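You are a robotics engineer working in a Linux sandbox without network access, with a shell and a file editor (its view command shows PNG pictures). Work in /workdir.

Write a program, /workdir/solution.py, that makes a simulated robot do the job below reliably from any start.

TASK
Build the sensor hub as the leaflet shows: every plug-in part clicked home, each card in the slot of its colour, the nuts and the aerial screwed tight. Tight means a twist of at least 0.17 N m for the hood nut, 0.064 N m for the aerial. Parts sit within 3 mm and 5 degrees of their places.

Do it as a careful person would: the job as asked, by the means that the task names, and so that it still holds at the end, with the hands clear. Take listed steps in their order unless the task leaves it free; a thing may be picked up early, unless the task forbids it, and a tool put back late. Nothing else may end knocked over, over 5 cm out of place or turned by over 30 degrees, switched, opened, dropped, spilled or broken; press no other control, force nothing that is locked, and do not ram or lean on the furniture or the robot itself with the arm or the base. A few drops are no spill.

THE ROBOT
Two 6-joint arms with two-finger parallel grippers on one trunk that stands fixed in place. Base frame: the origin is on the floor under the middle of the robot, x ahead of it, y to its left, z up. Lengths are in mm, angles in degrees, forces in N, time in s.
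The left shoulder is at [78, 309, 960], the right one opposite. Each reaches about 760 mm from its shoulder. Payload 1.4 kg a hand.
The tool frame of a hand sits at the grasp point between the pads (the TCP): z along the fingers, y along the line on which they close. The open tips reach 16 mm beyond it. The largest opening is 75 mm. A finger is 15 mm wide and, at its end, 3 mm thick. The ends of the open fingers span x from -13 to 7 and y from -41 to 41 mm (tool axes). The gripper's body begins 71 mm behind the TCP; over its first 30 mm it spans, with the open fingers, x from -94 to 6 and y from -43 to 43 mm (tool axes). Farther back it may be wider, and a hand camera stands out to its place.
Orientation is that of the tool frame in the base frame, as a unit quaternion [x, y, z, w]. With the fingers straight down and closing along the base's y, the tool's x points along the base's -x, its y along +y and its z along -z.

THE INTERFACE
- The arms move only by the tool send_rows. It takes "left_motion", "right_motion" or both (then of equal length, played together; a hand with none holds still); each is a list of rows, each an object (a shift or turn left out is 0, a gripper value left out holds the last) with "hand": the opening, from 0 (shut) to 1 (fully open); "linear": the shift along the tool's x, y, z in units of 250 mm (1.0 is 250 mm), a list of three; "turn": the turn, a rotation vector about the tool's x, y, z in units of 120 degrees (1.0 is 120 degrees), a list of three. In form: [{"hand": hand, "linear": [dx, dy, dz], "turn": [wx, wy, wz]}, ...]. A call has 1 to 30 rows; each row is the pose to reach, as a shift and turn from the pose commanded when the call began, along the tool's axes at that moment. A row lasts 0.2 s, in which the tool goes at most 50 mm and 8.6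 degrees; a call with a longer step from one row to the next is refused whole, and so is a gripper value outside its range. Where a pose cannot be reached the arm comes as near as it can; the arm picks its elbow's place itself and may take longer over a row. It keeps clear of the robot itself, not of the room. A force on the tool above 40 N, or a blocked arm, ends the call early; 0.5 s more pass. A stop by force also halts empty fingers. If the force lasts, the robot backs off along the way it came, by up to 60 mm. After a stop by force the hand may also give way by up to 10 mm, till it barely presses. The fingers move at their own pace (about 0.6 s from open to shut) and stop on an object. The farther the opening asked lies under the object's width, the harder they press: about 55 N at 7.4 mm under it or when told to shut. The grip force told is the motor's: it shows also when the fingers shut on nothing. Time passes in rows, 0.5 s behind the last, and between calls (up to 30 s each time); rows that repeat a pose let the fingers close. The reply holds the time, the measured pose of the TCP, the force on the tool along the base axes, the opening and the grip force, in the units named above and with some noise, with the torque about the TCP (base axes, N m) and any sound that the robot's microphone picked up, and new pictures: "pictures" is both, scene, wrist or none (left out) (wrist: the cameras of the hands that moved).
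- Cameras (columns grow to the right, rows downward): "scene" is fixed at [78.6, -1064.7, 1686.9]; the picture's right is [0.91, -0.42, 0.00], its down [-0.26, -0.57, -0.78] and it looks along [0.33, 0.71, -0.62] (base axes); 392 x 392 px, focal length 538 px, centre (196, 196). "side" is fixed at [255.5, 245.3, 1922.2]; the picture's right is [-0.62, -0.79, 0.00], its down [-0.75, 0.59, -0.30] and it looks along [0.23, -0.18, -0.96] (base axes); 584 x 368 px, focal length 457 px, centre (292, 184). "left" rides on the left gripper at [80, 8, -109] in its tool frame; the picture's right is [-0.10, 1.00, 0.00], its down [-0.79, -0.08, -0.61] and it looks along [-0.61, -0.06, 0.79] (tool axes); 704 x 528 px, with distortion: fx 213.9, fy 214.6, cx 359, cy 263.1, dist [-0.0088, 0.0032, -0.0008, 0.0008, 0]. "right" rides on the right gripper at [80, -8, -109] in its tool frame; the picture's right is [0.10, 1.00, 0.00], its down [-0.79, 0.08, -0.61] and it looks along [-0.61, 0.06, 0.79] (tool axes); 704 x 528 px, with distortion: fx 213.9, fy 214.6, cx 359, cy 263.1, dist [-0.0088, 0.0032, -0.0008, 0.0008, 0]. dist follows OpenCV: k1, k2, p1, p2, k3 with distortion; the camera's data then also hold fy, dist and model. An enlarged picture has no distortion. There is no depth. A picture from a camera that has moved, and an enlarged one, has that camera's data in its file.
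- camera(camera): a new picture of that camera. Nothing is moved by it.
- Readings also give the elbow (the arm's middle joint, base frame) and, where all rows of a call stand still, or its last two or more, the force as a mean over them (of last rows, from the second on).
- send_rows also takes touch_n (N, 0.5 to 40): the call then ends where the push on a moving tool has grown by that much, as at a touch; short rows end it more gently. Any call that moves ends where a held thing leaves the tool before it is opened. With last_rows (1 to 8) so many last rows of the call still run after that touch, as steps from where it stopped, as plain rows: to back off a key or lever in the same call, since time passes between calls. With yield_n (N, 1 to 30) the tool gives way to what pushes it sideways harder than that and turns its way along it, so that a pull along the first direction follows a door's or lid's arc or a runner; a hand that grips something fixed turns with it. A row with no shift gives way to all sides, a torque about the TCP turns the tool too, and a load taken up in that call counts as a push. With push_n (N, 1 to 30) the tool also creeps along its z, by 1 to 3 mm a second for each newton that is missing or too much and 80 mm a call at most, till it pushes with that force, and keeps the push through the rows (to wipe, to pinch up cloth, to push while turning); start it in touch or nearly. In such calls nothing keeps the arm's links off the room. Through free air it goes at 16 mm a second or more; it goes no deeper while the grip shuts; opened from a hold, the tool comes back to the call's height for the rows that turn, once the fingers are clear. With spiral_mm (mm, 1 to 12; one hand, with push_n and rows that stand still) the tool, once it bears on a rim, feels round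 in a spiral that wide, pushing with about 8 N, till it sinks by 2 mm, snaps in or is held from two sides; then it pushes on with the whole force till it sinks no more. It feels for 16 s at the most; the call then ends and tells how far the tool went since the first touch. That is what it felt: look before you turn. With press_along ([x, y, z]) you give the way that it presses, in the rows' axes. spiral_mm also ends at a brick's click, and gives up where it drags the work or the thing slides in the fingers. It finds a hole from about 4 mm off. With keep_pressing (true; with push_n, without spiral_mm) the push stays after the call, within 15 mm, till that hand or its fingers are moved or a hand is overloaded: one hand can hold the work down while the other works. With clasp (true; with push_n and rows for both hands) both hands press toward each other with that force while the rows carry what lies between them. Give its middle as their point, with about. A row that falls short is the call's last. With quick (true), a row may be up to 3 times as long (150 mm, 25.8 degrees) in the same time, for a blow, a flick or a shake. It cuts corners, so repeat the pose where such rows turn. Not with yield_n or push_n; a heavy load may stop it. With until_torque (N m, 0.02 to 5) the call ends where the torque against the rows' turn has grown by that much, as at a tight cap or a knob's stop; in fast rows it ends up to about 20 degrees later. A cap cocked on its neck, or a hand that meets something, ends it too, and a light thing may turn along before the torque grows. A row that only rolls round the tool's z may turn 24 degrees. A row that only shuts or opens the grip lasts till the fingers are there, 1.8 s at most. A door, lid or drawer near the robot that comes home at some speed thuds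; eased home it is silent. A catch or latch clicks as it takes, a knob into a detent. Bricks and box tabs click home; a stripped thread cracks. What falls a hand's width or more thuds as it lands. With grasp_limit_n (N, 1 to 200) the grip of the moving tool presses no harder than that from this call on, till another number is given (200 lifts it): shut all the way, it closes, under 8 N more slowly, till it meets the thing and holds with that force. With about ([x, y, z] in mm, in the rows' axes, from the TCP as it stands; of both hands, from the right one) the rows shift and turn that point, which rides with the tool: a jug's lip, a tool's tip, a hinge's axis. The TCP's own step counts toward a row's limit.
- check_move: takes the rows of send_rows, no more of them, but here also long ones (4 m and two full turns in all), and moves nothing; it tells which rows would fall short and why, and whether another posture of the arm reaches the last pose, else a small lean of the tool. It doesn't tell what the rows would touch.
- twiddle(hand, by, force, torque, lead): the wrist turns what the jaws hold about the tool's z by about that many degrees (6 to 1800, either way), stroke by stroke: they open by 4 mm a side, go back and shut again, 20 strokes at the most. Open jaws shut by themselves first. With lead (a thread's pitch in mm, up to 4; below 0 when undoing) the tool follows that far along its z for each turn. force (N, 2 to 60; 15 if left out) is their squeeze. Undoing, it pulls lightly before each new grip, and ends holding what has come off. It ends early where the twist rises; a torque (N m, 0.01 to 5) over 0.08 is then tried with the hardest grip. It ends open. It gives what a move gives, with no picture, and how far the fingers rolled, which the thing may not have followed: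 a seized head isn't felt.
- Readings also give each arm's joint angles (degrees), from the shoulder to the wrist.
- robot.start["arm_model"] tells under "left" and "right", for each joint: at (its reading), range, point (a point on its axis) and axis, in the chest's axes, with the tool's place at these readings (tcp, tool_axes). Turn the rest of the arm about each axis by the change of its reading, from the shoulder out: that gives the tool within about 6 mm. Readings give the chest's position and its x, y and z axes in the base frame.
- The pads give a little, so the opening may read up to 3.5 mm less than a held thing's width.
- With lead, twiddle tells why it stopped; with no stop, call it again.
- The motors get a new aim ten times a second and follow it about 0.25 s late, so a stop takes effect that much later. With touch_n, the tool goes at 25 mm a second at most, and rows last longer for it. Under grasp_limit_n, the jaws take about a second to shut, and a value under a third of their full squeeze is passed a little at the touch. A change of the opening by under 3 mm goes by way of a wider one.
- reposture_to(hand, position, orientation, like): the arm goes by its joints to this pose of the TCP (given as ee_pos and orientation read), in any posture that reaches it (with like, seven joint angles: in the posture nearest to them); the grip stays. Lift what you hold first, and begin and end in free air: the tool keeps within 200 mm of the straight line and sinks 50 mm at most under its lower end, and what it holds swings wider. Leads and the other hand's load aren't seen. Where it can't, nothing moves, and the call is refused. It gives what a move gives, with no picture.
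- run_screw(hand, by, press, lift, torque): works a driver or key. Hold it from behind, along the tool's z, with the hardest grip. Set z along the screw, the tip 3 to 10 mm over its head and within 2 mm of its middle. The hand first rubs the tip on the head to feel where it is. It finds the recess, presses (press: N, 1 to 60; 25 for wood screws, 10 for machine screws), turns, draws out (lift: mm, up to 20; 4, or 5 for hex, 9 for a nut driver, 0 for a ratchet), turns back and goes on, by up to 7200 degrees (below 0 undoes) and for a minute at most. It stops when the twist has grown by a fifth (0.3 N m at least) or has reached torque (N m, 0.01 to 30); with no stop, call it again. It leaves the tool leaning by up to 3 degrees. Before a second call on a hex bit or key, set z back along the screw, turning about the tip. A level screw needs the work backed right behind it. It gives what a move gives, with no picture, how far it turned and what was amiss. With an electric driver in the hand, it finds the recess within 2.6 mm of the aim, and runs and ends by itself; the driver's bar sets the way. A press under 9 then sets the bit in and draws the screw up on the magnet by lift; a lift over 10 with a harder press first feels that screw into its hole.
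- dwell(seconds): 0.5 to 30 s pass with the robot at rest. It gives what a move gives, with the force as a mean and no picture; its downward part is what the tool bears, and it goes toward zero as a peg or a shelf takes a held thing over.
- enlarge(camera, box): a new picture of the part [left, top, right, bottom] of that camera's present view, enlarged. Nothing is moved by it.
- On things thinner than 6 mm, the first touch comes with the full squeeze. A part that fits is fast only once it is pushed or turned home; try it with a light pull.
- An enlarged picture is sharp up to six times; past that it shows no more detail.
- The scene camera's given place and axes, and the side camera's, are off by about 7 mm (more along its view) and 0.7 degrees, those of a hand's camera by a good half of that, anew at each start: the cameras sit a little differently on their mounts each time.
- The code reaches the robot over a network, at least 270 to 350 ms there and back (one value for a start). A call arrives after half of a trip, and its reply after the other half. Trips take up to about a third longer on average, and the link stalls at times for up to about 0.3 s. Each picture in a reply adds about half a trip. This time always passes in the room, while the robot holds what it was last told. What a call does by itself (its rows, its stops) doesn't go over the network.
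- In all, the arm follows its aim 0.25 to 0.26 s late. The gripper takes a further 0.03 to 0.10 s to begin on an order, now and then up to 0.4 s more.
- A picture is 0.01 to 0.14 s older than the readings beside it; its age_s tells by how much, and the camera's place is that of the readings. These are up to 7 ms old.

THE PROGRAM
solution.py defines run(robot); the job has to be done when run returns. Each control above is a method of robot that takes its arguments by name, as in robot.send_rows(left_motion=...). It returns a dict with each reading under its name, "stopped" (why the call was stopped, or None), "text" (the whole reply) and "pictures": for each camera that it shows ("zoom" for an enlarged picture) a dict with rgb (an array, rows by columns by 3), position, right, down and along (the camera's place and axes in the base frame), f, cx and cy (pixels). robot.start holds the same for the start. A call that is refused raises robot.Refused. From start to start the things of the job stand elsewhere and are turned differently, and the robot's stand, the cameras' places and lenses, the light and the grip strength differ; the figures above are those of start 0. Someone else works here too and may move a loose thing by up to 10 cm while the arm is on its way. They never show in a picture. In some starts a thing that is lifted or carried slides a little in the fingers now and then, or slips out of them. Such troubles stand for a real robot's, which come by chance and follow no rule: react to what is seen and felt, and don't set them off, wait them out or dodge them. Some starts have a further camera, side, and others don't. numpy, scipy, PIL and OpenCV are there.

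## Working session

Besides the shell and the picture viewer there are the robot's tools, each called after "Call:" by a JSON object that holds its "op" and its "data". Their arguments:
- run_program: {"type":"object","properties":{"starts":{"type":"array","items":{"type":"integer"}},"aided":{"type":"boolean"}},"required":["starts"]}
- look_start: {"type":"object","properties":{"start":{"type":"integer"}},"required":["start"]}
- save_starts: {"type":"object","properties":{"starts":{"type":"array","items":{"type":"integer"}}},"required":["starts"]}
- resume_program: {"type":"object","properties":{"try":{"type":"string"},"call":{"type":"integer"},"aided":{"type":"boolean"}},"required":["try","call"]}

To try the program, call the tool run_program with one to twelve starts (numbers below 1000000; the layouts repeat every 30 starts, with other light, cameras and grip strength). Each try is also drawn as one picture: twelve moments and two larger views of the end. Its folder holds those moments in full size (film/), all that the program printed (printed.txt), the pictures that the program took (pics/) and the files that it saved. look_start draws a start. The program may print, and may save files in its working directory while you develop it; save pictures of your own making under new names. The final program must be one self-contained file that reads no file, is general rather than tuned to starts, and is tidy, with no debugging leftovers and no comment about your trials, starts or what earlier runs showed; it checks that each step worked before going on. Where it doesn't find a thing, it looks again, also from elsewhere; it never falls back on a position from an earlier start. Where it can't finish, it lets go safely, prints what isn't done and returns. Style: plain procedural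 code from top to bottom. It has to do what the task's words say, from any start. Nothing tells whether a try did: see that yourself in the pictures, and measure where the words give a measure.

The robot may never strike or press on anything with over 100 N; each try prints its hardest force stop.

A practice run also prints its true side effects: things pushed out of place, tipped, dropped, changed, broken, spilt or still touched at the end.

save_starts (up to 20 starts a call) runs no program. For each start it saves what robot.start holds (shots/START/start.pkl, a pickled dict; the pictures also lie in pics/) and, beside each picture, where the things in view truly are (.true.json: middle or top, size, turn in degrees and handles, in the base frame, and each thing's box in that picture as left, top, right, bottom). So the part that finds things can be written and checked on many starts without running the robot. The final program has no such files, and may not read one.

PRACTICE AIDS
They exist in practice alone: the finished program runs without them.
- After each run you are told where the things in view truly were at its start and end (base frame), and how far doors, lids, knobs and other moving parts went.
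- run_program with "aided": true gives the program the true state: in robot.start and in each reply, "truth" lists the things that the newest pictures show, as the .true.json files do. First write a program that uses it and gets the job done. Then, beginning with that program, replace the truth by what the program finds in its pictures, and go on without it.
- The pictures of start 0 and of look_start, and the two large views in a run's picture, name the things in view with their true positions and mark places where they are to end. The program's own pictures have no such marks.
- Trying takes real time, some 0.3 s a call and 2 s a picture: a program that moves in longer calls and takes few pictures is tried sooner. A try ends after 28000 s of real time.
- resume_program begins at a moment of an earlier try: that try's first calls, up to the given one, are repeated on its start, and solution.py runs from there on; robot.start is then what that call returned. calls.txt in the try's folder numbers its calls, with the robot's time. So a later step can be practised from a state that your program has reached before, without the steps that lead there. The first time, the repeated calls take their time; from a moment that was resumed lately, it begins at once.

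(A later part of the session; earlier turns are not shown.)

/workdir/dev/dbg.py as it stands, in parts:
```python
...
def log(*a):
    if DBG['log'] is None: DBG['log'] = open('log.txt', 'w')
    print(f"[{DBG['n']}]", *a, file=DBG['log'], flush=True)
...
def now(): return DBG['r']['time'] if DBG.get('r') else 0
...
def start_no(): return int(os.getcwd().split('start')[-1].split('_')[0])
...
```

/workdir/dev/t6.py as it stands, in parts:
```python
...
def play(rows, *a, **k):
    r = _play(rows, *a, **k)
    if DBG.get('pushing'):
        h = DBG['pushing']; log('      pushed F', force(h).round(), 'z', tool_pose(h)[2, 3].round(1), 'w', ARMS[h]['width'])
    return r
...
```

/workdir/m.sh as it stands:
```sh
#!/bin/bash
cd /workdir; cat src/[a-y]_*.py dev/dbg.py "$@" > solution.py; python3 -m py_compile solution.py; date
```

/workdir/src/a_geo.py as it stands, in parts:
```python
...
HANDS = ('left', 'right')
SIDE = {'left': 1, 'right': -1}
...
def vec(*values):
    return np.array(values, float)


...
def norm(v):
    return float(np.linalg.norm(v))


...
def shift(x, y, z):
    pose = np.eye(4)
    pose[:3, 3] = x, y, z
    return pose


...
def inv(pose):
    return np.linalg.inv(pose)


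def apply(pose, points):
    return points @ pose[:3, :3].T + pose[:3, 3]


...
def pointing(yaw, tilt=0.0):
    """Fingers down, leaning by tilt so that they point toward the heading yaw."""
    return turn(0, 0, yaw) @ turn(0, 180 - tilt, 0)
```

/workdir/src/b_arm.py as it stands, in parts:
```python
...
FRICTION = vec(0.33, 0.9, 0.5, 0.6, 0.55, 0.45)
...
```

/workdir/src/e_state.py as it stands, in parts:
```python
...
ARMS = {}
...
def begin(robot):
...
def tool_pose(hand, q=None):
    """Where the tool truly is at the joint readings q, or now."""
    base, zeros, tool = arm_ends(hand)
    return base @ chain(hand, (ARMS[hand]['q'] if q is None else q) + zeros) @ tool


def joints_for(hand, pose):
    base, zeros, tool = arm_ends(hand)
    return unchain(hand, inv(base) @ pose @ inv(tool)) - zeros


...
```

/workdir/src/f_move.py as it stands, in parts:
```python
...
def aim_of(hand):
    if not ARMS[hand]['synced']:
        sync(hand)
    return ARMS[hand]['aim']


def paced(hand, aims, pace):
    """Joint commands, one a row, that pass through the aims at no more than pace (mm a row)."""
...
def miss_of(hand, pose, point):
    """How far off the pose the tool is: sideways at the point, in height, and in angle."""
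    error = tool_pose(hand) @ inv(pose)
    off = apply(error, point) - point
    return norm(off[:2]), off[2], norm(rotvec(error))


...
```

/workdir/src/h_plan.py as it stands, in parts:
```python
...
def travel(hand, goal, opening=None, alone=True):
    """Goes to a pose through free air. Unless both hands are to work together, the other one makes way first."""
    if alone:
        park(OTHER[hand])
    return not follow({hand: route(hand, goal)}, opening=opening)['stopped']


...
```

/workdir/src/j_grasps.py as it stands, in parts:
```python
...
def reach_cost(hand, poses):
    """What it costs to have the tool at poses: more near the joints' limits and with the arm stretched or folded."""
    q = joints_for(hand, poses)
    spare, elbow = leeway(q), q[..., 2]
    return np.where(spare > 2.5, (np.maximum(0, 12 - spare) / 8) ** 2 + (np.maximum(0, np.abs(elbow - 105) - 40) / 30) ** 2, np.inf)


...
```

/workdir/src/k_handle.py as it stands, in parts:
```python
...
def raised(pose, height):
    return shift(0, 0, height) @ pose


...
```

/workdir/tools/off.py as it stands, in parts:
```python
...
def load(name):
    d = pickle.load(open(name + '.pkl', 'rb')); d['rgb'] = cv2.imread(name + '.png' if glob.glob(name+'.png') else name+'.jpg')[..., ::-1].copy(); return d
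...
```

```bash
cd /workdir; cat src/c_models.py src/d_vision.py
```

```text
# ---------------------------------------------------------------- shapes of the things

COLOURS = {
    'table': (140, 146, 144), 'pcb': (25, 85, 58), 'cream': (190, 182, 150), 'green': (55, 150, 70),
    'black': (28, 28, 30), 'white': (200, 200, 195), 'gold': (185, 145, 50), 'metal': (165, 165, 178),
    'post': (120, 122, 118), 'blue': (35, 90, 180), 'yellow': (210, 175, 35), 'red': (180, 40, 40),
    'orange': (215, 105, 30), 'purple': (115, 40, 160), 'hood': (50, 80, 120), 'brown': (90, 55, 30),
    'finger': (40, 40, 40)}
MATERIALS = list(COLOURS)
CARDS = ('blue', 'yellow', 'red')


def solid(points, material, radius=0.0):
    """A convex body: its corners, face planes, edges with their two faces, and edge radius."""
    points = np.array(points, float)
    hull = ConvexHull(points)
    planes, face = np.unique(hull.equations.round(5) + 0.0, axis=0, return_inverse=True)
    edges = [[*(set(corners) & set(hull.simplices[j])), face[i], face[j]]
             for i, corners in enumerate(hull.simplices) for j in hull.neighbors[i] if face[i] < face[j]]
    return {'points': points, 'planes': planes, 'edges': np.array(edges), 'radius': radius,
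            'material': MATERIALS.index(material)}


def box(xs, ys, zs, material, radius=0.0):
    return solid(list(itertools.product(xs, ys, zs)), material, radius)


def span(middle, size):
    return middle - size / 2, middle + size / 2


def rod(x, y, zs, width, material, sides=16, top=None, phase=0.0):
    angles = (np.arange(sides) + phase) * 2 * np.pi / sides
    return solid([(x + w / 2 * np.cos(a), y + w / 2 * np.sin(a), z)
                  for z, w in zip(zs, (width, top or width)) for a in angles], material)


def wall(xs, ys, height, material, inner):
    """A socket's wall, chamfered at the top on its inner side (an axis and a sign)."""
    points = [(x, y, z) for x in xs for y in ys for z in (0, height - 1.2, height)]
    axis, sign = inner
    edge = (xs, ys)[axis][sign > 0]
    return solid([np.array(p) - np.eye(3)[axis] * sign * 1.2 * (p[2] == height and p[axis] == edge)
                  for p in points], material)


def socket(x, y, length, width, height, material, key=None):
    xs, ys = span(x, length), span(y, width)
    fronts = [xs] if key is None else [(xs[0], x + key - 2.1), (x + key + 2.1, xs[1])]
    return [wall((xs[0], xs[0] + 2), ys, height, material, (0, 1)),
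            wall((xs[1] - 2, xs[1]), ys, height, material, (0, -1)),
            wall(xs, (ys[1] - 2, ys[1]), height, material, (1, -1))] + [
        wall(part, (ys[0], ys[0] + 2), height, material, (1, 1)) for part in fronts]


def finger_shape(width):
    """Both fingers at an opening and the gripper's body, in the tool frame."""
    sections = [(16, -7, 0, 2), (-10, -30.4, 0.8, 6.5), (-30, -47.8, 2, 14.8), (-50, -75, 4.1, 23.3), (-62, -94, 4.6, 24)]
    shape = [box((-96, 8), (-62, 62), (-100, -60), 'finger')]
    for side in (-1, 1):
        rings = [[(x, side * (width / 2 + y), z) for x in (back, 6) for y in (inner, outer)]
                 for z, back, inner, outer in sections]
        shape += [solid(a + b, 'finger') for a, b in zip(rings, rings[1:])]
    return shape


def card_shape(colour):
    return [box((-0.7, 0.7), (-28, 28), (5, 34), colour), box((-0.7, 0.7), (-28, 6.7), (0, 5), colour),
            box((-0.7, 0.7), (9.3, 28), (0, 5), colour), box((-6, 6), (-16, 16), (34, 44), colour, 1),
            box((0.7, 1.7), (-11, -1), (14.5, 24.5), 'black'), box((0.7, 1.7), (5, 15), (16.5, 21.5), 'black'),
            rod(0, -10, (44, 44.1), 5.5, 'white')]


# Where the plug-in parts go on the board, and the sockets' length, width, height, material and key.
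PLACES = {'blue': [(-95, 20)], 'yellow': [(-67, 20)], 'red': [(-39, 20)],
          'relay': [(98, 38), (66, 38), (34, 38)], 'fuse': [(82, -3), (42, -3)],
          'flex': [(-96, -48), (-64, -48), (-32, -48), (0, -48)], 'terminal': [(32, -48), (64, -48), (96, -48)]}
SOCKETS = {'relay': (19.6, 32.6, 7, 'black', 3.8), 'fuse': (30.6, 14.6, 6, 'black', None),
           'flex': (28.6, 16.6, 4.2, 'cream', 5), 'terminal': (26.6, 18.6, 6, 'green', 5)}
PLATE = 16.7
PINS = [(-109, 58), (109, -12)]
STANDOFFS = [(x, y) for x in (-109, 0, 109) for y in (-58, 58)] + PINS[1:]
POSTS = [(-125, 24), (125, 24)]


def board_shape():
    shape = [box((-115, 115), (-65, 65), (-1.6, 0), 'pcb'), box((-14, 8), (-11.5, 27.5), (0, 24.4), 'black', 1),
             box(span(-3, 18.5), span(8, 7.5), (24.4, 24.45), 'white')]
    shape += [rod(x, y, (0, 0.05), 7.7, 'gold') for x, y in PINS]
    shape += [box(span(x, 7.8), span(-31, 4.4), (0, 1), 'black') for x in range(-100, 100, 32)]
    for colour in CARDS:
        x, y = PLACES[colour][0]
        shape += [box(span(x, 18.6), span(y, 69.3), (0, 0.05), colour), box(span(x, 6.7), span(y, 40.4), (0, 7.4), 'black')]
        shape += [box(span(x, 7.9), span(y + side * 28.2, 7.3), (0, 20), 'white') for side in (-1, 1)]
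    return shape + [body for kind in SOCKETS for x, y in PLACES[kind] for body in socket(x, y, *SOCKETS[kind])]


def chassis_shape():
    return ([box((-145, 145), (-75, 75), (4.5, PLATE - 1), 'table'), box((-145, 145), (-75, 75), (PLATE - 1, PLATE), 'metal', 0.5)]
            + [rod(x, y, (PLATE, PLATE + 9), 8.5, 'gold', 6, phase=0.5) for x, y in STANDOFFS]
            + [rod(x, y, (PLATE + 9, PLATE + 14.5), 3.7, 'post', 8) for x, y in PINS]
            + [rod(x, y, (PLATE, PLATE + 63.6), 11.2, 'post', 6, phase=0.5) for x, y in POSTS]
            + [rod(x, y, (PLATE + 63.6, PLATE + 79.5), 6, 'post', 8) for x, y in POSTS])


def hood_shape():
    return [box((-138, 138), (-38, 47), (0, 65.4), 'hood', 1), box((-138, 138), (-47, 46.9), (7.2, 65.5), 'hood', 1),
            box(span(0, 53), span(0, 16), (65.5, 80.5), 'black', 1.5), box(span(-70, 67), span(-30, 14.7), (65.5, 65.55), 'white'),
            rod(75, 0, (65.5, 68), 12.2, 'gold', 6, phase=0.5), rod(75, 0, (68, 76.5), 5, 'gold', 8),
            *[rod(x, 0, (65.5, 65.55), 5.8, 'black') for x, _ in POSTS]]


SHAPES = {
    'chassis': chassis_shape(), 'board': board_shape(), 'hood': hood_shape(),
    **{colour: card_shape(colour) for colour in CARDS},
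    'relay': [box((-7.5, 7.5), (-14, 14), (4.2, 27), 'orange', 1), box(span(0, 14.7), span(0, 27.5), (0, 4.2), 'black'),
              box(span(3.8, 3.3), (-16, -14), (1, 4.4), 'orange'), box(span(0, 6.8), span(-10.8, 3.4), (27, 27.1), 'white')],
    'fuse': [box((-13, 13), (-5, 5), (0, 18), 'purple', 1)] + [box(span(x, 6.1), (-5.1, 5.1), (0, 3.7), 'white') for x in (-8, 8)],
    'flex': [box((-12, 12), (-6, 6), (0, 12), 'cream', 1), box(span(5, 2.7), (-8, -6), (1, 4), 'cream'),
             box(span(-5.5, 9.8), (-0.2, 0.2), (12, 31.4), 'brown'), box(span(-5.5, 9.7), span(0, 3.9), (31.4, 38), 'black', 0.5)],
    'terminal': [box((-11, 11), (-7, 7), (0, 18), 'green', 1), box(span(5, 3), (-9, -7), (1, 5), 'green')]
    + [box(span(x, 4), (-7.1, -7), (8.5, 13.5), 'black') for x in (-7.1, 0, 7.1)]
    + [rod(x, 1, (18, 18.2), 4.5, 'white') for x in (-7.1, 0, 7.1)],
    'nut': [rod(0, 0, (0, 11.5), 24, 'black', 20)],
    'aerial': [rod(0, 0, (0, 13.4), 15.2, 'gold'), rod(0, 0, (13.4, 28), 15.3, 'black'), rod(0, 0, (28, 34.5), 15.3, 'black', top=9.8),
               rod(0, 0, (34.5, 74), 9.8, 'black', top=8), rod(0, 0, (74, 76), 8, 'black', top=5)]}
CORNERS = {kind: np.concatenate([body['points'] for body in shape]) for kind, shape in SHAPES.items()}
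MIDDLES = {kind: (points.min(0) + points.max(0)) / 2 for kind, points in CORNERS.items()}
COUNTS = {'chassis': 1, 'board': 1, 'hood': 1, **{kind: len(PLACES[kind]) for kind in PLACES}, 'nut': 2, 'aerial': 1}
SYMMETRY = {'fuse': 180, 'nut': 20, 'aerial': 20}
WRIST = [box((-76, -12), (-32, 32), (-205, -100), 'finger'), box((-140, -12), (-36, 36), (-205, -132), 'finger'),
         box((8, 66), (-22, 22), (-125, -80), 'finger'), box((64, 96), (-24, 24), (-126, -94), 'finger')]


def skin(shape):
    """Points on the surface of a shape, for finding how near something comes to it."""
    cloud = []
    for body in shape:
        low, high = body['points'].min(0), body['points'].max(0)
        if high[2] - low[2] > 0.3:
            spacing = 2.5 if (high - low).max() < 100 else 5
            axes = [np.linspace(a, b, int((b - a) / spacing) + 2) for a, b in zip(low, high)]
            grid = np.stack(np.meshgrid(*axes), -1).reshape(-1, 3)
            cloud += [grid[(grid == high).any(1) | (grid == low)[:, :2].any(1)]]
    return np.concatenate(cloud)


SKINS = {kind: skin(shape) for kind, shape in SHAPES.items()}


# ---------------------------------------------------------------- fitting a shape to a picture

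def features(rgb):
    """Brightness and two colour ratios, all logarithmic, so that shade and colour cast only shift them."""
    r, g, b = np.moveaxis(np.log(np.asarray(rgb, np.float32) + 10), -1, 0)
    return np.stack([0.15 * (r + g + b), r - g, b - g], -1)


TINTS = features(list(COLOURS.values()))


def project(picture, points):
    return points[..., :2] / np.maximum(points[..., 2:], 1) * picture['f'] + (picture['cx'], picture['cy'])


def rays(picture, pixels):
    flat = (pixels - vec(picture['cx'], picture['cy'])) / picture['f']
    return np.concatenate([flat, np.ones(flat.shape[:-1] + (1,))], -1)


def sample(image, pixels):
    where = (pixels - 0.5).astype(np.float32)
    return cv2.remap(image, where[..., 0], where[..., 1], cv2.INTER_LINEAR, borderMode=cv2.BORDER_REPLICATE)


def in_frame(picture, pixels, border=3):
    height, width = picture['rgb'].shape[:2]
    return ((pixels > border) & (pixels < (width - border, height - border))).all(-1)


def cast(picture, scene, pixels):
    """Depth and material at the pixels, for a list of shapes with their poses in the camera's frame."""
    ray = rays(picture, pixels)
    depth, material = np.full(len(ray), np.inf), np.zeros(len(ray), int)
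    for shape, pose in scene:
        eye = inv(pose)[:3, 3]
        local = ray @ pose[:3, :3]
        for body in shape:
            corners = project(picture, apply(pose, body['points']))
            near = np.flatnonzero(((pixels >= corners.min(0)) & (pixels <= corners.max(0))).all(1))
            if len(near):
                rate = local[near] @ body['planes'][:, :3].T + 1e-12
                t = -(body['planes'][:, :3] @ eye + body['planes'][:, 3]) / rate
                enter = np.where(rate < 0, t, 0).max(1)
                hit = (enter < np.where(rate > 0, t, np.inf).min(1)) & (enter < depth[near])
                depth[near[hit]], material[near[hit]] = enter[hit], body['material']
    return depth, material


def outline(picture, shape, pose, others, spacing):
    """Points on the shape's visible borders between two materials, with the contrast to expect there."""
    eye = inv(pose)[:3, 3]
    found = []
    for index, body in enumerate(shape):
        a, b, one, other = body['edges'].T
        points, normals = body['points'], body['planes'][:, :3]
        facing = normals @ eye + body['planes'][:, 3] > 0
        corners = project(picture, apply(pose, points))
        counts = np.clip(np.linalg.norm(corners[a] - corners[b], axis=1) / spacing, 1, 150).astype(int)
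        counts *= facing[one] != facing[other]
        edge = np.repeat(np.arange(len(a)), counts)
        along = (np.arange(len(edge)) - np.repeat(counts.cumsum() - counts, counts) + 0.5) / counts[edge]
        run = points[b[edge]] - points[a[edge]]
        point = points[a[edge]] + along[:, None] * run
        outward = normals[one[edge]] + normals[other[edge]]
        across = unit(np.cross(point - eye, run))
        across *= np.sign((across * outward).sum(1, keepdims=True))
        found.append((point, point + body['radius'] * (across - outward), across,
                      np.stack([0 * edge + index, a[edge], b[edge], along], 1)))
    sharp, point, across, ident = map(np.concatenate, zip(*found))
    seen = apply(pose, sharp)
    pixel = project(picture, seen)
    normal = unit(project(picture, apply(pose, sharp + 0.1 * across)) - pixel)
    keep = in_frame(picture, pixel) & (seen[:, 2] > 20)
    point, seen, pixel, normal, ident, sharp = point[keep], seen[keep], pixel[keep], normal[keep], ident[keep], sharp[keep]
    depth, material = cast(picture, [(shape, pose), *others], np.concatenate([pixel - normal, pixel + normal]))
    depth, material = depth.reshape(2, -1), material.reshape(2, -1)
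    own = np.array([body['material'] for body in shape])[ident[:, 0].astype(int)]
    keep = (depth.min(0) > seen[:, 2] - 1.5 - 4 * seen[:, 2] / picture['f']) & (material[0] == own)
    keep &= (material[0] != material[1]) & (material[1] != MATERIALS.index('finger'))
    outline.ident = (ident[keep], (point - sharp)[keep])
    return point[keep], normal[keep], (TINTS[material[1]] - TINTS[material[0]])[keep]


def smoothed(picture, blur):
    if ('smooth', blur) not in picture:
        picture['smooth', blur] = cv2.GaussianBlur(features(picture['rgb']), (0, 0), blur)
    return picture['smooth', blur]


def responses(picture, pixel, normal, contrast, reach, blur):
    """How well the picture shows the expected contrast at steps along each point's normal."""
    step = max(0.5, blur / 2)
    offsets = np.arange(-np.ceil(reach / step), np.ceil(reach / step) + 1) * step
    line = pixel[:, None] + offsets[:, None] * normal[:, None]
    gap, image = (0.7 + blur) * normal[:, None], smoothed(picture, blur)
    sideways = gap[..., ::-1] * (1.5, -1.5)
    change = sum(sample(image, line + gap + k * sideways) - sample(image, line - gap + k * sideways)
                 for k in (-1, 0, 1)) / 3
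    size = np.linalg.norm(contrast, axis=1)[:, None]
    along = (change * contrast[:, None]).sum(2) / size
    agreement = np.clip(along / (np.linalg.norm(change, axis=2) + 1e-6), 0, 1)
    return offsets, along * agreement ** 2 / size


def best_shift(picture, pixel, normal, contrast, reach):
    """The shift of the whole outline in the picture at which most of it meets an edge."""
    stride = max(1.5, reach / 25)
    offsets, response = responses(picture, pixel, normal, contrast, reach, 1.5)
    response = maximum_filter1d(np.clip(response, 0, 0.35), 2 * round(stride) + 1)
    shifts = np.stack(np.meshgrid(*[np.arange(-reach, reach + 1, stride)] * 2), -1).reshape(-1, 2)
    shifts = shifts[np.linalg.norm(shifts, axis=1) <= reach]
    column = np.rint((normal @ shifts.T - offsets[0]) / (offsets[1] - offsets[0])).astype(int)
    votes = np.take_along_axis(response, np.clip(column, 0, len(offsets) - 1), 1).mean(0)
    return shifts[np.argmax(votes * (1 - 0.15 * (shifts ** 2).sum(1) / reach ** 2))]


def fit(picture, shape, guess, spread, others=(), search=12, start=None):
    """Fits a shape's pose (camera frame) to a picture, from a guess with that covariance and up to search px off.

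    Gives the pose, the share of the outline that was found, the measured twist from the guess and its covariance."""
    pose, share, information, prior = guess if start is None else start, 0.0, np.zeros((6, 6)), np.linalg.inv(spread)
    for width in [width for width, beyond in ((0, 12), (24, 60), (12, 9)) if search > beyond] + [6, 3, 2]:
        point, normal, contrast = outline(picture, shape, pose, others, 4 if 0 < width < 6 else 7)
        if len(point) < 12:
            share = 0.0
            break
        pixel = project(picture, apply(pose, point))
        if width == 0:
            offsets = (normal @ best_shift(picture, pixel, normal, contrast, search))[:, None]
            strength, width = np.ones_like(offsets), 6
        else:
            steps, response = responses(picture, pixel, normal, contrast, width + 1.5, np.clip(width / 8, 0.7, 1.5))
            left, middle, right = response[:, :-2], response[:, 1:-1], response[:, 2:]
            peak = (middle > left) & (middle >= right) & (middle > 0.07) & (middle > 0.25 * response.max(1)[:, None])
            offsets = steps[1:-1] + (steps[1] - steps[0]) * np.clip(
                (right - left) / (2 * (2 * middle - left - right) + 1e-9), -1, 1)
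            strength = peak * np.minimum(middle, 0.4) / 0.4
        rate = np.stack([((project(picture, apply(pose @ from_twist(0.01 * e), point)) - pixel) * normal).sum(1)
                         for e in np.eye(6)], 1) * 100
        change, before = np.zeros(6), twist(inv(guess) @ pose)
        for sigma in width * vec(1, 0.7, 0.5, 0.4, 0.3, 0.3):
            weight = strength * (np.exp(-0.5 * ((offsets - (rate @ change)[:, None]) / sigma) ** 2) if offsets.shape[1] > 1 else 1)
            total = weight.sum(1)
            wanted = (weight * offsets).sum(1) / (total + 1e-9)
            trust = total / (total + 0.1) / max(1, len(point) / 40) / max(0.5, width / 4) ** 2
            information = (rate.T * trust) @ rate
            change = np.linalg.solve(information + prior, (rate.T * trust) @ wanted - prior @ before)
        pose = pose @ from_twist(change)
        share = float(((strength > 0) & (np.abs(offsets - (rate @ change)[:, None]) < 1.5)).any(1).mean())
        fit.last = (point, normal, pixel + wanted[:, None] * normal, total / (total + 0.1), outline.ident)
    noise, moved = np.linalg.inv(information + 1e-4 * np.eye(6)), twist(inv(guess) @ pose)
    return pose, share, moved + noise @ prior @ moved, noise + (shape_error(pose, point) if share else 0)


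def shape_error(pose, points):
    """The covariance that small faults of a shape add to a fit: they tell most on a small thing's distance and tilt."""
    middle, small = points.mean(0), (33 / max(25, norm(np.ptp(points, axis=0)))) ** 2
    turns = np.hstack([np.cross(middle, np.radians(np.eye(3))), np.eye(3)]) * (0.1 + 3 * small)
    away = np.pad(middle - inv(pose)[:3, 3], (0, 3)) * (0.005 + 0.025 * small)
    return turns.T @ turns + np.outer(away, away) + np.diag(vec(0.15, 0.15, 0.15, 0, 0, 0) ** 2)


def support(picture, shape, pose, others):
    """How much speaks for a pose: the outline that the picture shows, less a price for all of it."""
    point, normal, contrast = outline(picture, shape, pose, others, 3)
    if len(point) < 12:
        return 0.0
    response = responses(picture, project(picture, apply(pose, point)), normal, contrast, 1.5, 1.0)[1]
    return float((np.clip(response.max(1) / 0.3, 0, 1) - 0.45).sum())
```

```bash
cd /workdir; cat dev/e5.py | head -60; cat ana/fr2.py; ls ana dev
```

```text
def jrows(h, qs, grip=None, **kw):
    p0, Rc = S.cmd[h]; W = [fk(h, q) for q in qs]
    rows = [{'linear': (Rc.T @ (a - p0) / 250).tolist(), 'turn': (rv(Rc.T @ b) / 120).tolist(), **({} if grip is None else {'hand': grip / 75})} for a, b in W]
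    r = call('send_rows', **{h + '_motion': rows}, **kw); S.cmd[h] = W[-1]; LOG[-1][2]['qcmd'] = (h, qs[-1]); return r
def main(robot):
    rng = np.random.default_rng(3)
    h = 'left'
    jmove(h, A(430, 230, 900), tool(-20, 10))
    q0 = ik(h, *S.cmd[h])[0]
    for k in range(5): call('dwell', seconds=0.5 + k); LOG[-1][2]['qcmd'] = (h, q0)
    sg = A(1, 1, -1, 1, 1, 1) * A(1, 1, 1, 2, 2, 2)
    for a in [.1, .2, .3, .4, .5, .6, .8, 1, 1.2, 1.4, 1.3, 1.2, 1.1, 1, .9, .8, .6, .4, .2, 0, -.5, -1, 1, 1, 1, -1, -1, -1, 1, 2, 2, 0, 0]:
        jrows(h, [q0 + a * sg])
    for amp in (1, .5, 1, .5):
        jrows(h, [q0 + 1.5 * sg]); jrows(h, [q0 + amp * a * sg for a in (0, -1, .8, -.6, .4, -.3, .2, -.1, 0)])
    for k in range(25):
        jrows(h, [q0 + rng.normal(size=6) * .5 * np.abs(sg)])
    jmove(h, A(300, 420, 930), tool(0, 10))
    jmove('right', A(380, -60, 930), tool(0, 0))
    for i, (yaw, tilt) in enumerate([(-90, 70), (-60, 60)]):
        p, R = lookpose(h, A(380, -60, 1020), 330, yaw, tilt + 20, 30)
        print(margin(h, p, R))
        if margin(h, p, R) > 1: jmove(h, p, R); zoom(h, A(380, -60, 1020), 1.6, f'hand{i}')
        if i == 0:
            jmove('right', A(380, -60, 930), tool(90, 0)); zoom(h, A(380, -60, 1020), 1.6, f'hand{i}b')
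            jmove('right', A(380, -60, 930), tool(0, 0))
    jmove(h, A(300, 450, 950), tool(0, 10)); jmove('right', A(300, -450, 950), tool(0, 10))
    S.r = {**S.r, 'truth': call('camera', camera='scene')['truth']}
    for name in ('terminal', 'blue', 'red'):
        t = truth(name)
        if not t: continue
        pt = A(*t[0]['centre']); h = 'left' if pt[1] > 0 else 'right'; print(t[0])
        az = np.degrees(np.arctan2(pt[1] - (300 if h == 'left' else -300), pt[0] - 60))
        for i, (dist, yaw, tilt, off) in enumerate([(190, -100, 0, 15), (190, -30, 15, 10), (190, 30, 25, 10), (190, 100, 0, 15), (200, 0, 0, 35)]):
            p, R = lookpose(h, pt, dist, yaw + az, tilt, off)
            if margin(h, p, R) < 1: continue
            hop(h, p, R, z=900, hold=2, show=False); zoom(h, pt, 5 if name == 'terminal' else 4, f'{name}{i}')
        hop(h, A(300, 450 if h == 'left' else -450, 950), tool(0, 10), show=False)
exec(open('/workdir/dev/lib0.py').read())
def jac(h,q):
    p,R=fk(h,q); J=[]
    for j in range(6):
        d=np.zeros(6); d[j]=.01; p2,R2=fk(h,q+d); J.append(np.r_[(p2-p)/1000,np.radians(rv(R2@R.T))]/np.radians(.01))
    return np.array(J).T
L=pickle.load(open('runs/008_start8/log.pkl','rb')); E=[];T=[]
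for n,(name,kw,r) in enumerate(L):
    if 'qcmd' not in r: continue
    h,qc=r['qcmd']; q=np.array(r[h+'_joint angles'])[[0,1,3,4,5,6]]
    E.append(np.radians(qc-q)); T.append(jac(h,q).T@np.r_[r[h+'_contact_force'],r[h+'_wrist_torque']])
    if n in range(6,40): print(q-qc, T[-1])
E=np.array(E);T=np.array(T)
for j in range(6): print(j,np.polyfit(E[:,j],T[:,j],1),np.corrcoef(E[:,j],T[:,j])[0,1])
print()
L=pickle.load(open('runs/005_start2/log.pkl','rb'))
for k in range(1,5):
    r=L[5+k][2]; qc=ik('left',A(605-25*k,218+25*k,800),tool(-5,35))[0]; q=np.array(r['left_joint angles'])[[0,1,3,4,5,6]]
    t=jac('left',q).T@np.r_[r['left_contact_force'],r['left_wrist_torque']]; print(q-qc,t,t/np.radians(q-qc))
ana:
aer.py
aer2.py
aer3.py
body.py
cal1.py
cal16.pkl
cal2.py
cal3.py
cal4.pkl
cal4.py
cal7.pkl
cal8.pkl
drydbg.py
faces.py
find1.py
find2.py
fr.py
fr2.py
m1.py
maps.py
mock.py
parts1.pkl
parts1.py
parts2.py
reach.py
rec1.py
replay.py
slot.py
why.py

dev:
d_vision_old.py
dbg.py
e1.py
e2.py
e3.py
e4.py
e5.py
e6.py
lib0.py
params.py
t1.py
t2.py
t3.py
t4.py
t5.py
t6.py
```

```bash
cd /workdir; export OMP_NUM_THREADS=1 OPENBLAS_NUM_THREADS=1; python3 - <<'E'
import pickle, numpy as np
np.set_printoptions(precision=2, suppress=True, linewidth=200)
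L=pickle.load(open('runs/008_start8/log.pkl','rb'))
q0=None
for n,(name,kw,r) in enumerate(L[:75]):
    if 'qcmd' not in r: continue
    h,qc=r['qcmd']; q=np.array(r[h+'_joint angles'])[[0,1,3,4,5,6]]
    if q0 is None: q0=qc; p0=np.array(r[h+'_ee_pos'])
    print(n,name[:5],'aim',qc-q0,'lag',qc-q,'p',np.array(r[h+'_ee_pos'])-p0)
E
```

```text
1 dwell aim [0. 0. 0. 0. 0. 0.] lag [ 0.06  1.08 -1.08 -0.29 -0.55  0.29] p [0. 0. 0.]
2 dwell aim [0. 0. 0. 0. 0. 0.] lag [ 0.06  1.08 -1.08 -0.29 -0.55  0.29] p [ 0.2 -0.1  0.1]
3 dwell aim [0. 0. 0. 0. 0. 0.] lag [ 0.06  1.08 -0.98 -0.29 -0.55  0.29] p [ 0.4 -0.2  0.1]
4 dwell aim [0. 0. 0. 0. 0. 0.] lag [ 0.06  0.98 -0.98 -0.19 -0.55  0.29] p [ 0.5 -0.4  0.1]
5 dwell aim [0. 0. 0. 0. 0. 0.] lag [ 0.06  0.98 -0.88 -0.19 -0.55  0.29] p [ 0.8 -0.5  0.1]
6 send_ aim [ 0.1  0.1 -0.1  0.2  0.2  0.2] lag [ 0.06  1.08 -0.98  0.01 -0.35  0.49] p [ 0.8 -0.8  0.1]
7 send_ aim [ 0.2  0.2 -0.2  0.4  0.4  0.4] lag [ 0.16  0.88 -0.88  0.21 -0.15  0.39] p [ 1.8 -1.1 -0.5]
8 send_ aim [ 0.3  0.3 -0.3  0.6  0.6  0.6] lag [ 0.26  0.48 -0.28  0.11 -0.05  0.39] p [ 3.1 -1.7 -1.4]
9 send_ aim [ 0.4  0.4 -0.4  0.8  0.8  0.8] lag [ 0.26  0.58 -0.38  0.41  0.15  0.49] p [ 3.2 -2.  -1.4]
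10 send_ aim [ 0.5  0.5 -0.5  1.   1.   1. ] lag [ 0.16  0.68 -0.48  0.61  0.25  0.69] p [ 3.3 -3.4 -1.4]
11 send_ aim [ 0.6  0.6 -0.6  1.2  1.2  1.2] lag [ 0.06  0.68 -0.58  0.51  0.35  0.59] p [ 1.9 -4.  -1.4]
12 send_ aim [ 0.8  0.8 -0.8  1.6  1.6  1.6] lag [ 0.26  0.68 -0.38  0.41  0.65  0.69] p [ 1.4 -4.4 -1.3]
13 send_ aim [ 1.  1. -1.  2.  2.  2.] lag [ 0.26  0.38 -0.18  0.21  0.65  0.69] p [ 0.6 -4.4 -2.1]
14 send_ aim [ 1.2  1.2 -1.2  2.4  2.4  2.4] lag [ 0.26  0.58 -0.38  0.61  0.65  0.59] p [ 0.2 -5.2 -2.4]
15 send_ aim [ 1.4  1.4 -1.4  2.8  2.8  2.8] lag [ 0.16  0.58 -0.48  0.71  0.45  0.69] p [-0.5 -5.  -2.8]
16 send_ aim [ 1.3  1.3 -1.3  2.6  2.6  2.6] lag [ 0.06  0.58 -0.38  0.51  0.25  0.39] p [-0.8 -5.1 -2.7]
17 send_ aim [ 1.2  1.2 -1.2  2.4  2.4  2.4] lag [-0.04  0.38 -0.28  0.21  0.05  0.09] p [-0.8 -5.1 -2.7]
18 send_ aim [ 1.1  1.1 -1.1  2.2  2.2  2.2] lag [-0.04  0.38 -0.18  0.21 -0.05 -0.01] p [ 0.  -5.  -2.6]
19 send_ aim [ 1.  1. -1.  2.  2.  2.] lag [-0.14  0.18 -0.08  0.01 -0.25 -0.21] p [ 0.  -4.8 -2.7]
20 send_ aim [ 0.9  0.9 -0.9  1.8  1.8  1.8] lag [-0.14  0.18  0.02 -0.19 -0.25 -0.11] p [ 0.  -4.3 -2.7]
21 send_ aim [ 0.8  0.8 -0.8  1.6  1.6  1.6] lag [-0.14  0.08  0.12 -0.29 -0.15 -0.21] p [ 0.7 -4.6 -2.6]
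22 send_ aim [ 0.6  0.6 -0.6  1.2  1.2  1.2] lag [-0.24 -0.12  0.32 -0.59 -0.35 -0.41] p [ 0.9 -4.8 -2.6]
23 send_ aim [ 0.4  0.4 -0.4  0.8  0.8  0.8] lag [-0.34 -0.32  0.42 -0.49 -0.65 -0.61] p [ 2.5 -4.6 -3.4]
24 send_ aim [ 0.2  0.2 -0.2  0.4  0.4  0.4] lag [-0.14 -0.52  0.42 -0.69 -0.45 -0.41] p [ 3.2 -2.7 -4. ]
25 send_ aim [0. 0. 0. 0. 0. 0.] lag [-0.14 -0.72  0.32 -0.59 -0.35 -0.51] p [ 3.3 -3.7 -5. ]
26 send_ aim [-0.5 -0.5  0.5 -1.  -1.  -1. ] lag [-0.24 -1.02  0.32 -0.69 -0.55 -0.31] p [ 5.4 -2.9 -6.1]
27 send_ aim [-1. -1.  1. -2. -2. -2.] lag [-0.24 -1.02  0.32 -0.59 -0.55 -0.51] p [ 8.  -1.8 -5.1]
28 send_ aim [ 1.  1. -1.  2.  2.  2.] lag [ 0.16  0.68 -0.58  0.51  0.25  0.59] p [ 0.1 -4.3 -2.2]
29 send_ aim [ 1.  1. -1.  2.  2.  2.] lag [ 0.16  0.68 -0.58  0.61  0.35  0.59] p [ 0.2 -4.5 -2.1]
30 send_ aim [ 1.  1. -1.  2.  2.  2.] lag [ 0.16  0.68 -0.58  0.61  0.35  0.59] p [ 0.3 -4.5 -2.1]
31 send_ aim [-1. -1.  1. -2. -2. -2.] lag [-0.34 -0.92  0.22 -0.39 -0.45 -0.31] p [ 8.4 -2.8 -5.2]
32 send_ aim [-1. -1.  1. -2. -2. -2.] lag [-0.34 -1.02  0.12 -0.29 -0.55 -0.21] p [ 8.2 -2.4 -5.7]
33 send_ aim [-1. -1.  1. -2. -2. -2.] lag [-0.34 -0.92  0.12 -0.29 -0.55 -0.21] p [ 8.2 -2.4 -5.7]
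34 send_ aim [ 1.  1. -1.  2.  2.  2.] lag [ 0.26  0.78 -0.78  0.51  0.45  0.49] p [-0.5 -4.  -2.3]
35 send_ aim [ 2.  2. -2.  4.  4.  4.] lag [ 0.16  0.78 -0.78  0.71  0.65  0.59] p [-4.7 -6.2 -3.4]
36 send_ aim [ 2.  2. -2.  4.  4.  4.] lag [ 0.16  0.78 -0.78  0.71  0.65  0.59] p [-4.6 -6.3 -3.3]
37 send_ aim [0. 0. 0. 0. 0. 0.] lag [-0.34 -0.92  0.12 -0.49 -0.45 -0.31] p [ 2.8 -3.6 -7.2]
38 send_ aim [0. 0. 0. 0. 0. 0.] lag [-0.34 -0.92  0.12 -0.49 -0.55 -0.31] p [ 2.7 -3.4 -7.3]
39 send_ aim [ 1.5  1.5 -1.5  3.   3.   3. ] lag [ 0.36  0.48 -0.98  0.71  0.45  0.59] p [-3.4 -4.  -5.5]
40 send_ aim [0. 0. 0. 0. 0. 0.] lag [-0.04 -0.52 -0.18  0.01  0.05  0.19] p [ 3.4 -3.3 -6. ]
41 send_ aim [ 1.5  1.5 -1.5  3.   3.   3. ] lag [ 0.16  0.88 -0.68  0.61  0.35  0.39] p [-2.3 -5.1 -2.1]
42 send_ aim [0. 0. 0. 0. 0. 0.] lag [-0.14 -0.62 -0.18  0.01  0.05 -0.01] p [ 3.2 -3.7 -6.6]
43 send_ aim [ 1.5  1.5 -1.5  3.   3.   3. ] lag [ 0.36  0.88 -0.78  0.61  0.65  0.69] p [-2.4 -4.4 -2.7]
44 send_ aim [0. 0. 0. 0. 0. 0.] lag [ 0.06 -0.42 -0.48  0.11  0.15 -0.01] p [ 3.  -2.9 -6.6]
45 send_ aim [ 1.5  1.5 -1.5  3.   3.   3. ] lag [ 0.16  0.78 -0.78  0.61  0.35  0.39] p [-2.6 -4.8 -2.9]
46 send_ aim [0. 0. 0. 0. 0. 0.] lag [ 0.06 -0.62 -0.18  0.21  0.05 -0.01] p [ 4.5 -3.1 -6.5]
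47 send_ aim [ 1.02 -1.28  0.21 -0.57 -0.45 -0.22] lag [ 0.38 -1.19  0.13 -0.35 -0.4  -0.23] p [ 4.7 -7.8 -1.9]
48 send_ aim [-1.01 -0.12 -0.43  3.32  0.23 -0.35] lag [ 0.05 -0.03 -0.51  0.44  0.28 -0.06] p [-5.8  5.8 -1.5]
49 send_ aim [-0.14 -0.33 -0.53 -0.39  0.48 -0.24] lag [ 0.51 -0.25 -0.01 -0.68  0.43  0.05] p [7.4 0.8 0.6]
50 send_ aim [ 0.48 -0.1   0.01  1.55  0.55 -0.51] lag [ 0.33 -0.02  0.43  0.16  0.3  -0.22] p [ 1.6 -2.3  0.2]
51 send_ aim [-0.09  0.27  0.97 -0.27 -0.24  1.  ] lag [-0.04  0.25  0.69 -0.76 -0.39  0.59] p [ 1.7 -2.2 -3.3]
52 send_ aim [-0.44 -0.15  0.44  0.58  0.09  0.67] lag [-0.19 -0.06  0.16 -0.01 -0.26  0.26] p [ 1.8 -0.5 -2.6]
53 send_ aim [-1.41  0.51 -0.48 -1.67  0.28  0.7 ] lag [-0.36  0.29 -0.16 -0.85  0.03  0.39] p [11.6  3.4 -1.9]
54 send_ aim [-0.22 -0.54  0.01 -0.05  1.41  0.75] lag [ 0.43 -0.66  0.54  0.06  0.66  0.34] p [ 8.9  2.1 -0.6]
55 send_ aim [ 0.1   0.56 -0.1  -0.93  0.58  0.58] lag [ 0.15  0.34  0.32 -0.41 -0.06  0.17] p [ 9.6 -2.3 -1.4]
56 send_ aim [-0.11 -0.39  0.11 -2.49  0.69  0.49] lag [ 0.05 -0.51  0.64 -0.78 -0.06  0.08] p [15.  -2.6 -0.5]
57 send_ aim [-0.82  0.03 -0.48  0.76 -2.03 -0.91] lag [-0.06 -0.09  0.04  0.37 -0.48 -0.23] p [ 5.8 -2.7 -0.9]
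58 send_ aim [ 0.35  0.58 -1.08 -0.5   0.33 -0.61] lag [ 0.41  0.46 -0.36 -0.48  0.48 -0.02] p [ 8.8 -3.8  0.3]
59 send_ aim [ 0.8  -0.6   0.18 -1.05  1.41 -0.02] lag [ 0.35 -0.61 -0.   -0.13  0.76  0.37] p [ 8.  -4.6 -3.1]
60 send_ aim [-0.19 -0.86  0.84  0.75  0.75  1.14] lag [-0.43 -0.88  0.46  0.47 -0.09  0.53] p [ 1.6 -2.  -4.2]
61 send_ aim [ 0.17 -0.32 -0.4  -0.8   1.37 -1.46] lag [-0.17 -0.34 -0.68 -0.59  0.32 -0.27] p [ 5.3 -1.9 -3.6]
62 send_ aim [-0.3  -0.16  0.11  0.58 -1.25 -1.73] lag [-0.34 -0.18 -0.07  0.29 -0.3  -0.44] p [ 2.7 -4.9 -3.2]
63 send_ aim [-0.    0.61  0.38  0.22 -0.32  0.29] lag [-0.15  0.49  0.1   0.03  0.44  0.58] p [ 2.  -5.7 -4.1]
64 send_ aim [-0.12  0.41 -0.4   0.13 -0.11  0.54] lag [-0.17  0.29 -0.57 -0.05  0.54  0.53] p [ 2.4 -5.3 -3.7]
65 send_ aim [ 0.11  1.28  0.75  1.5  -2.04 -0.34] lag [-0.13  0.76  0.37  0.61 -0.19 -0.25] p [-2.7 -9.  -7. ]
66 send_ aim [-0.3   0.27 -1.14  1.17  1.07 -1.3 ] lag [-0.35 -0.15 -0.82  0.19  0.62 -0.41] p [ 2.3 -1.1 -3.4]
67 send_ aim [-0.49 -0.4   0.02  0.64  2.05 -0.2 ] lag [-0.33 -0.82  0.44 -0.25  0.6   0.39] p [ 4.4  2.4 -2.6]
68 send_ aim [ 0.38  0.08  0.88  0.74  1.37 -1.08] lag [ 0.14 -0.34  0.4  -0.04  0.12 -0.09] p [-0.8  0.8 -6.7]
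69 send_ aim [-0.1  -0.41  0.75  0.66 -0.31 -0.45] lag [-0.04 -0.72  0.27 -0.23 -0.45  0.24] p [-0.9 -0.8 -6.5]
70 send_ aim [ 0.24 -0.35 -0.47  0.48  2.46 -0.25] lag [ 0.1  -0.77 -0.54 -0.4   0.62  0.44] p [ 1.3  2.4 -4.8]
71 send_ aim [-0.28 -0.59 -0.67  0.52  0.85  0.01] lag [-0.22 -1.   -0.25 -0.36 -0.4   0.4 ] p [ 4.2  1.6 -2.9]
```

```bash
cd /workdir; cat > dev/t7.py <<'E'
REC = []
def levers(hand, points):
    q, local = ARMS[hand]['q'], apply(inv(tool_pose(hand)), points)
    return np.array([apply(tool_pose(hand, q + 0.01 * e), local) - points for e in np.eye(6)]) * 100
SUBSETS = np.array(list(itertools.product((0, 1), repeat=6)), float)
def inch(hand, pose, point, few, tag, pace=2):
    arm = ARMS[hand]; q = arm['q']
    change = joints_for(hand, pose) - q
    if few:
        error = tool_pose(hand) @ inv(pose)
        marks = point + np.vstack([np.zeros(3), 60 * np.eye(3)])
        lv = levers(hand, marks); lv[:, 1:] -= lv[:, :1]
        w = np.array([(1, 1, 0.5)] + [(.6, .6, .6)] * 3)
        rates = (lv * w).reshape(6, -1).T
        options = []
        for used in SUBSETS:
            step = np.linalg.lstsq(rates * used, rates @ change, rcond=None)[0]
            options.append((norm(rates @ (step - change)) ** 2 + norm(0.1 * rates * used) ** 2, step * used))
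        change = min(options[1:], key=first)[1]
    way = np.sign(change) * (np.abs(change) > 0.02)
    lead = np.where(way > 0, arm['lags'][1], np.where(way < 0, arm['lags'][0], arm['lags'].mean(0)))
    before = aim_of(hand).copy()
    play({hand: [q + lead] + paced(hand, [q + lead, q + change + lead], pace)})
    lag, moved = arm['aim'] - arm['q'], arm['q'] - q
    REC.append(dict(hand=hand, tag=tag, q=q, change=change, lead=lead, moved=moved, before=before, miss=miss_of(hand, pose, point), few=few, pace=pace))
    for j in range(6):
        if way[j]:
            k = int(way[j] > 0); d = lag[j] - lead[j]
            if moved[j] * way[j] < 0.03: d = way[j] * (abs(d) + 0.05)
            arm['lags'][k, j] += 0.7 * d; arm['lags'][1 - k, j] += 0.3 * d
    return miss_of(hand, pose, point)
def main(robot):
    begin(robot); n = start_no(); rng = np.random.default_rng(n)
    for hand in HANDS:
        s = SIDE[hand]; ARMS[hand]['lags'] = np.array([-FRICTION, FRICTION]) * 0.9
        for tilt in (0, 20, 40):
            while True:
                pose = shift(rng.uniform(360, 470), s * rng.uniform(0, 150), 880) @ pointing(rng.uniform(-90, 90), tilt)
                if reach_cost(hand, pose) < 1 and reach_cost(hand, raised(pose, 40)) < 2: break
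            point = apply(pose, vec(0, 0, 16)) - (0, 0, 15)
            travel(hand, raised(pose, 35)); few = n % 2; pace = (2, 6)[n // 2 % 2]
            for h in (15, 7): inch(hand, raised(pose, h), point, 0, f'h{h}', 5)
            for rep in range(4):
                goal = shift(*rng.uniform(-1, 1, 2), 0) @ pose
                for i in range(5):
                    m = inch(hand, raised(goal, 2), point, few and i > 0, f'fine{i}', pace)
                    if m[0] < 0.5 and abs(m[1]) < 1: break
                inch(hand, raised(goal, -1), point, few, 'cross', pace)
                inch(hand, raised(goal, 6), point, 0, 'up', pace)
    pickle.dump(REC, open('rec.pkl', 'wb')); print(now(), len(REC))
E
./m.sh dev/t7.py
```

```text
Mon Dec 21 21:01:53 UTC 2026
```

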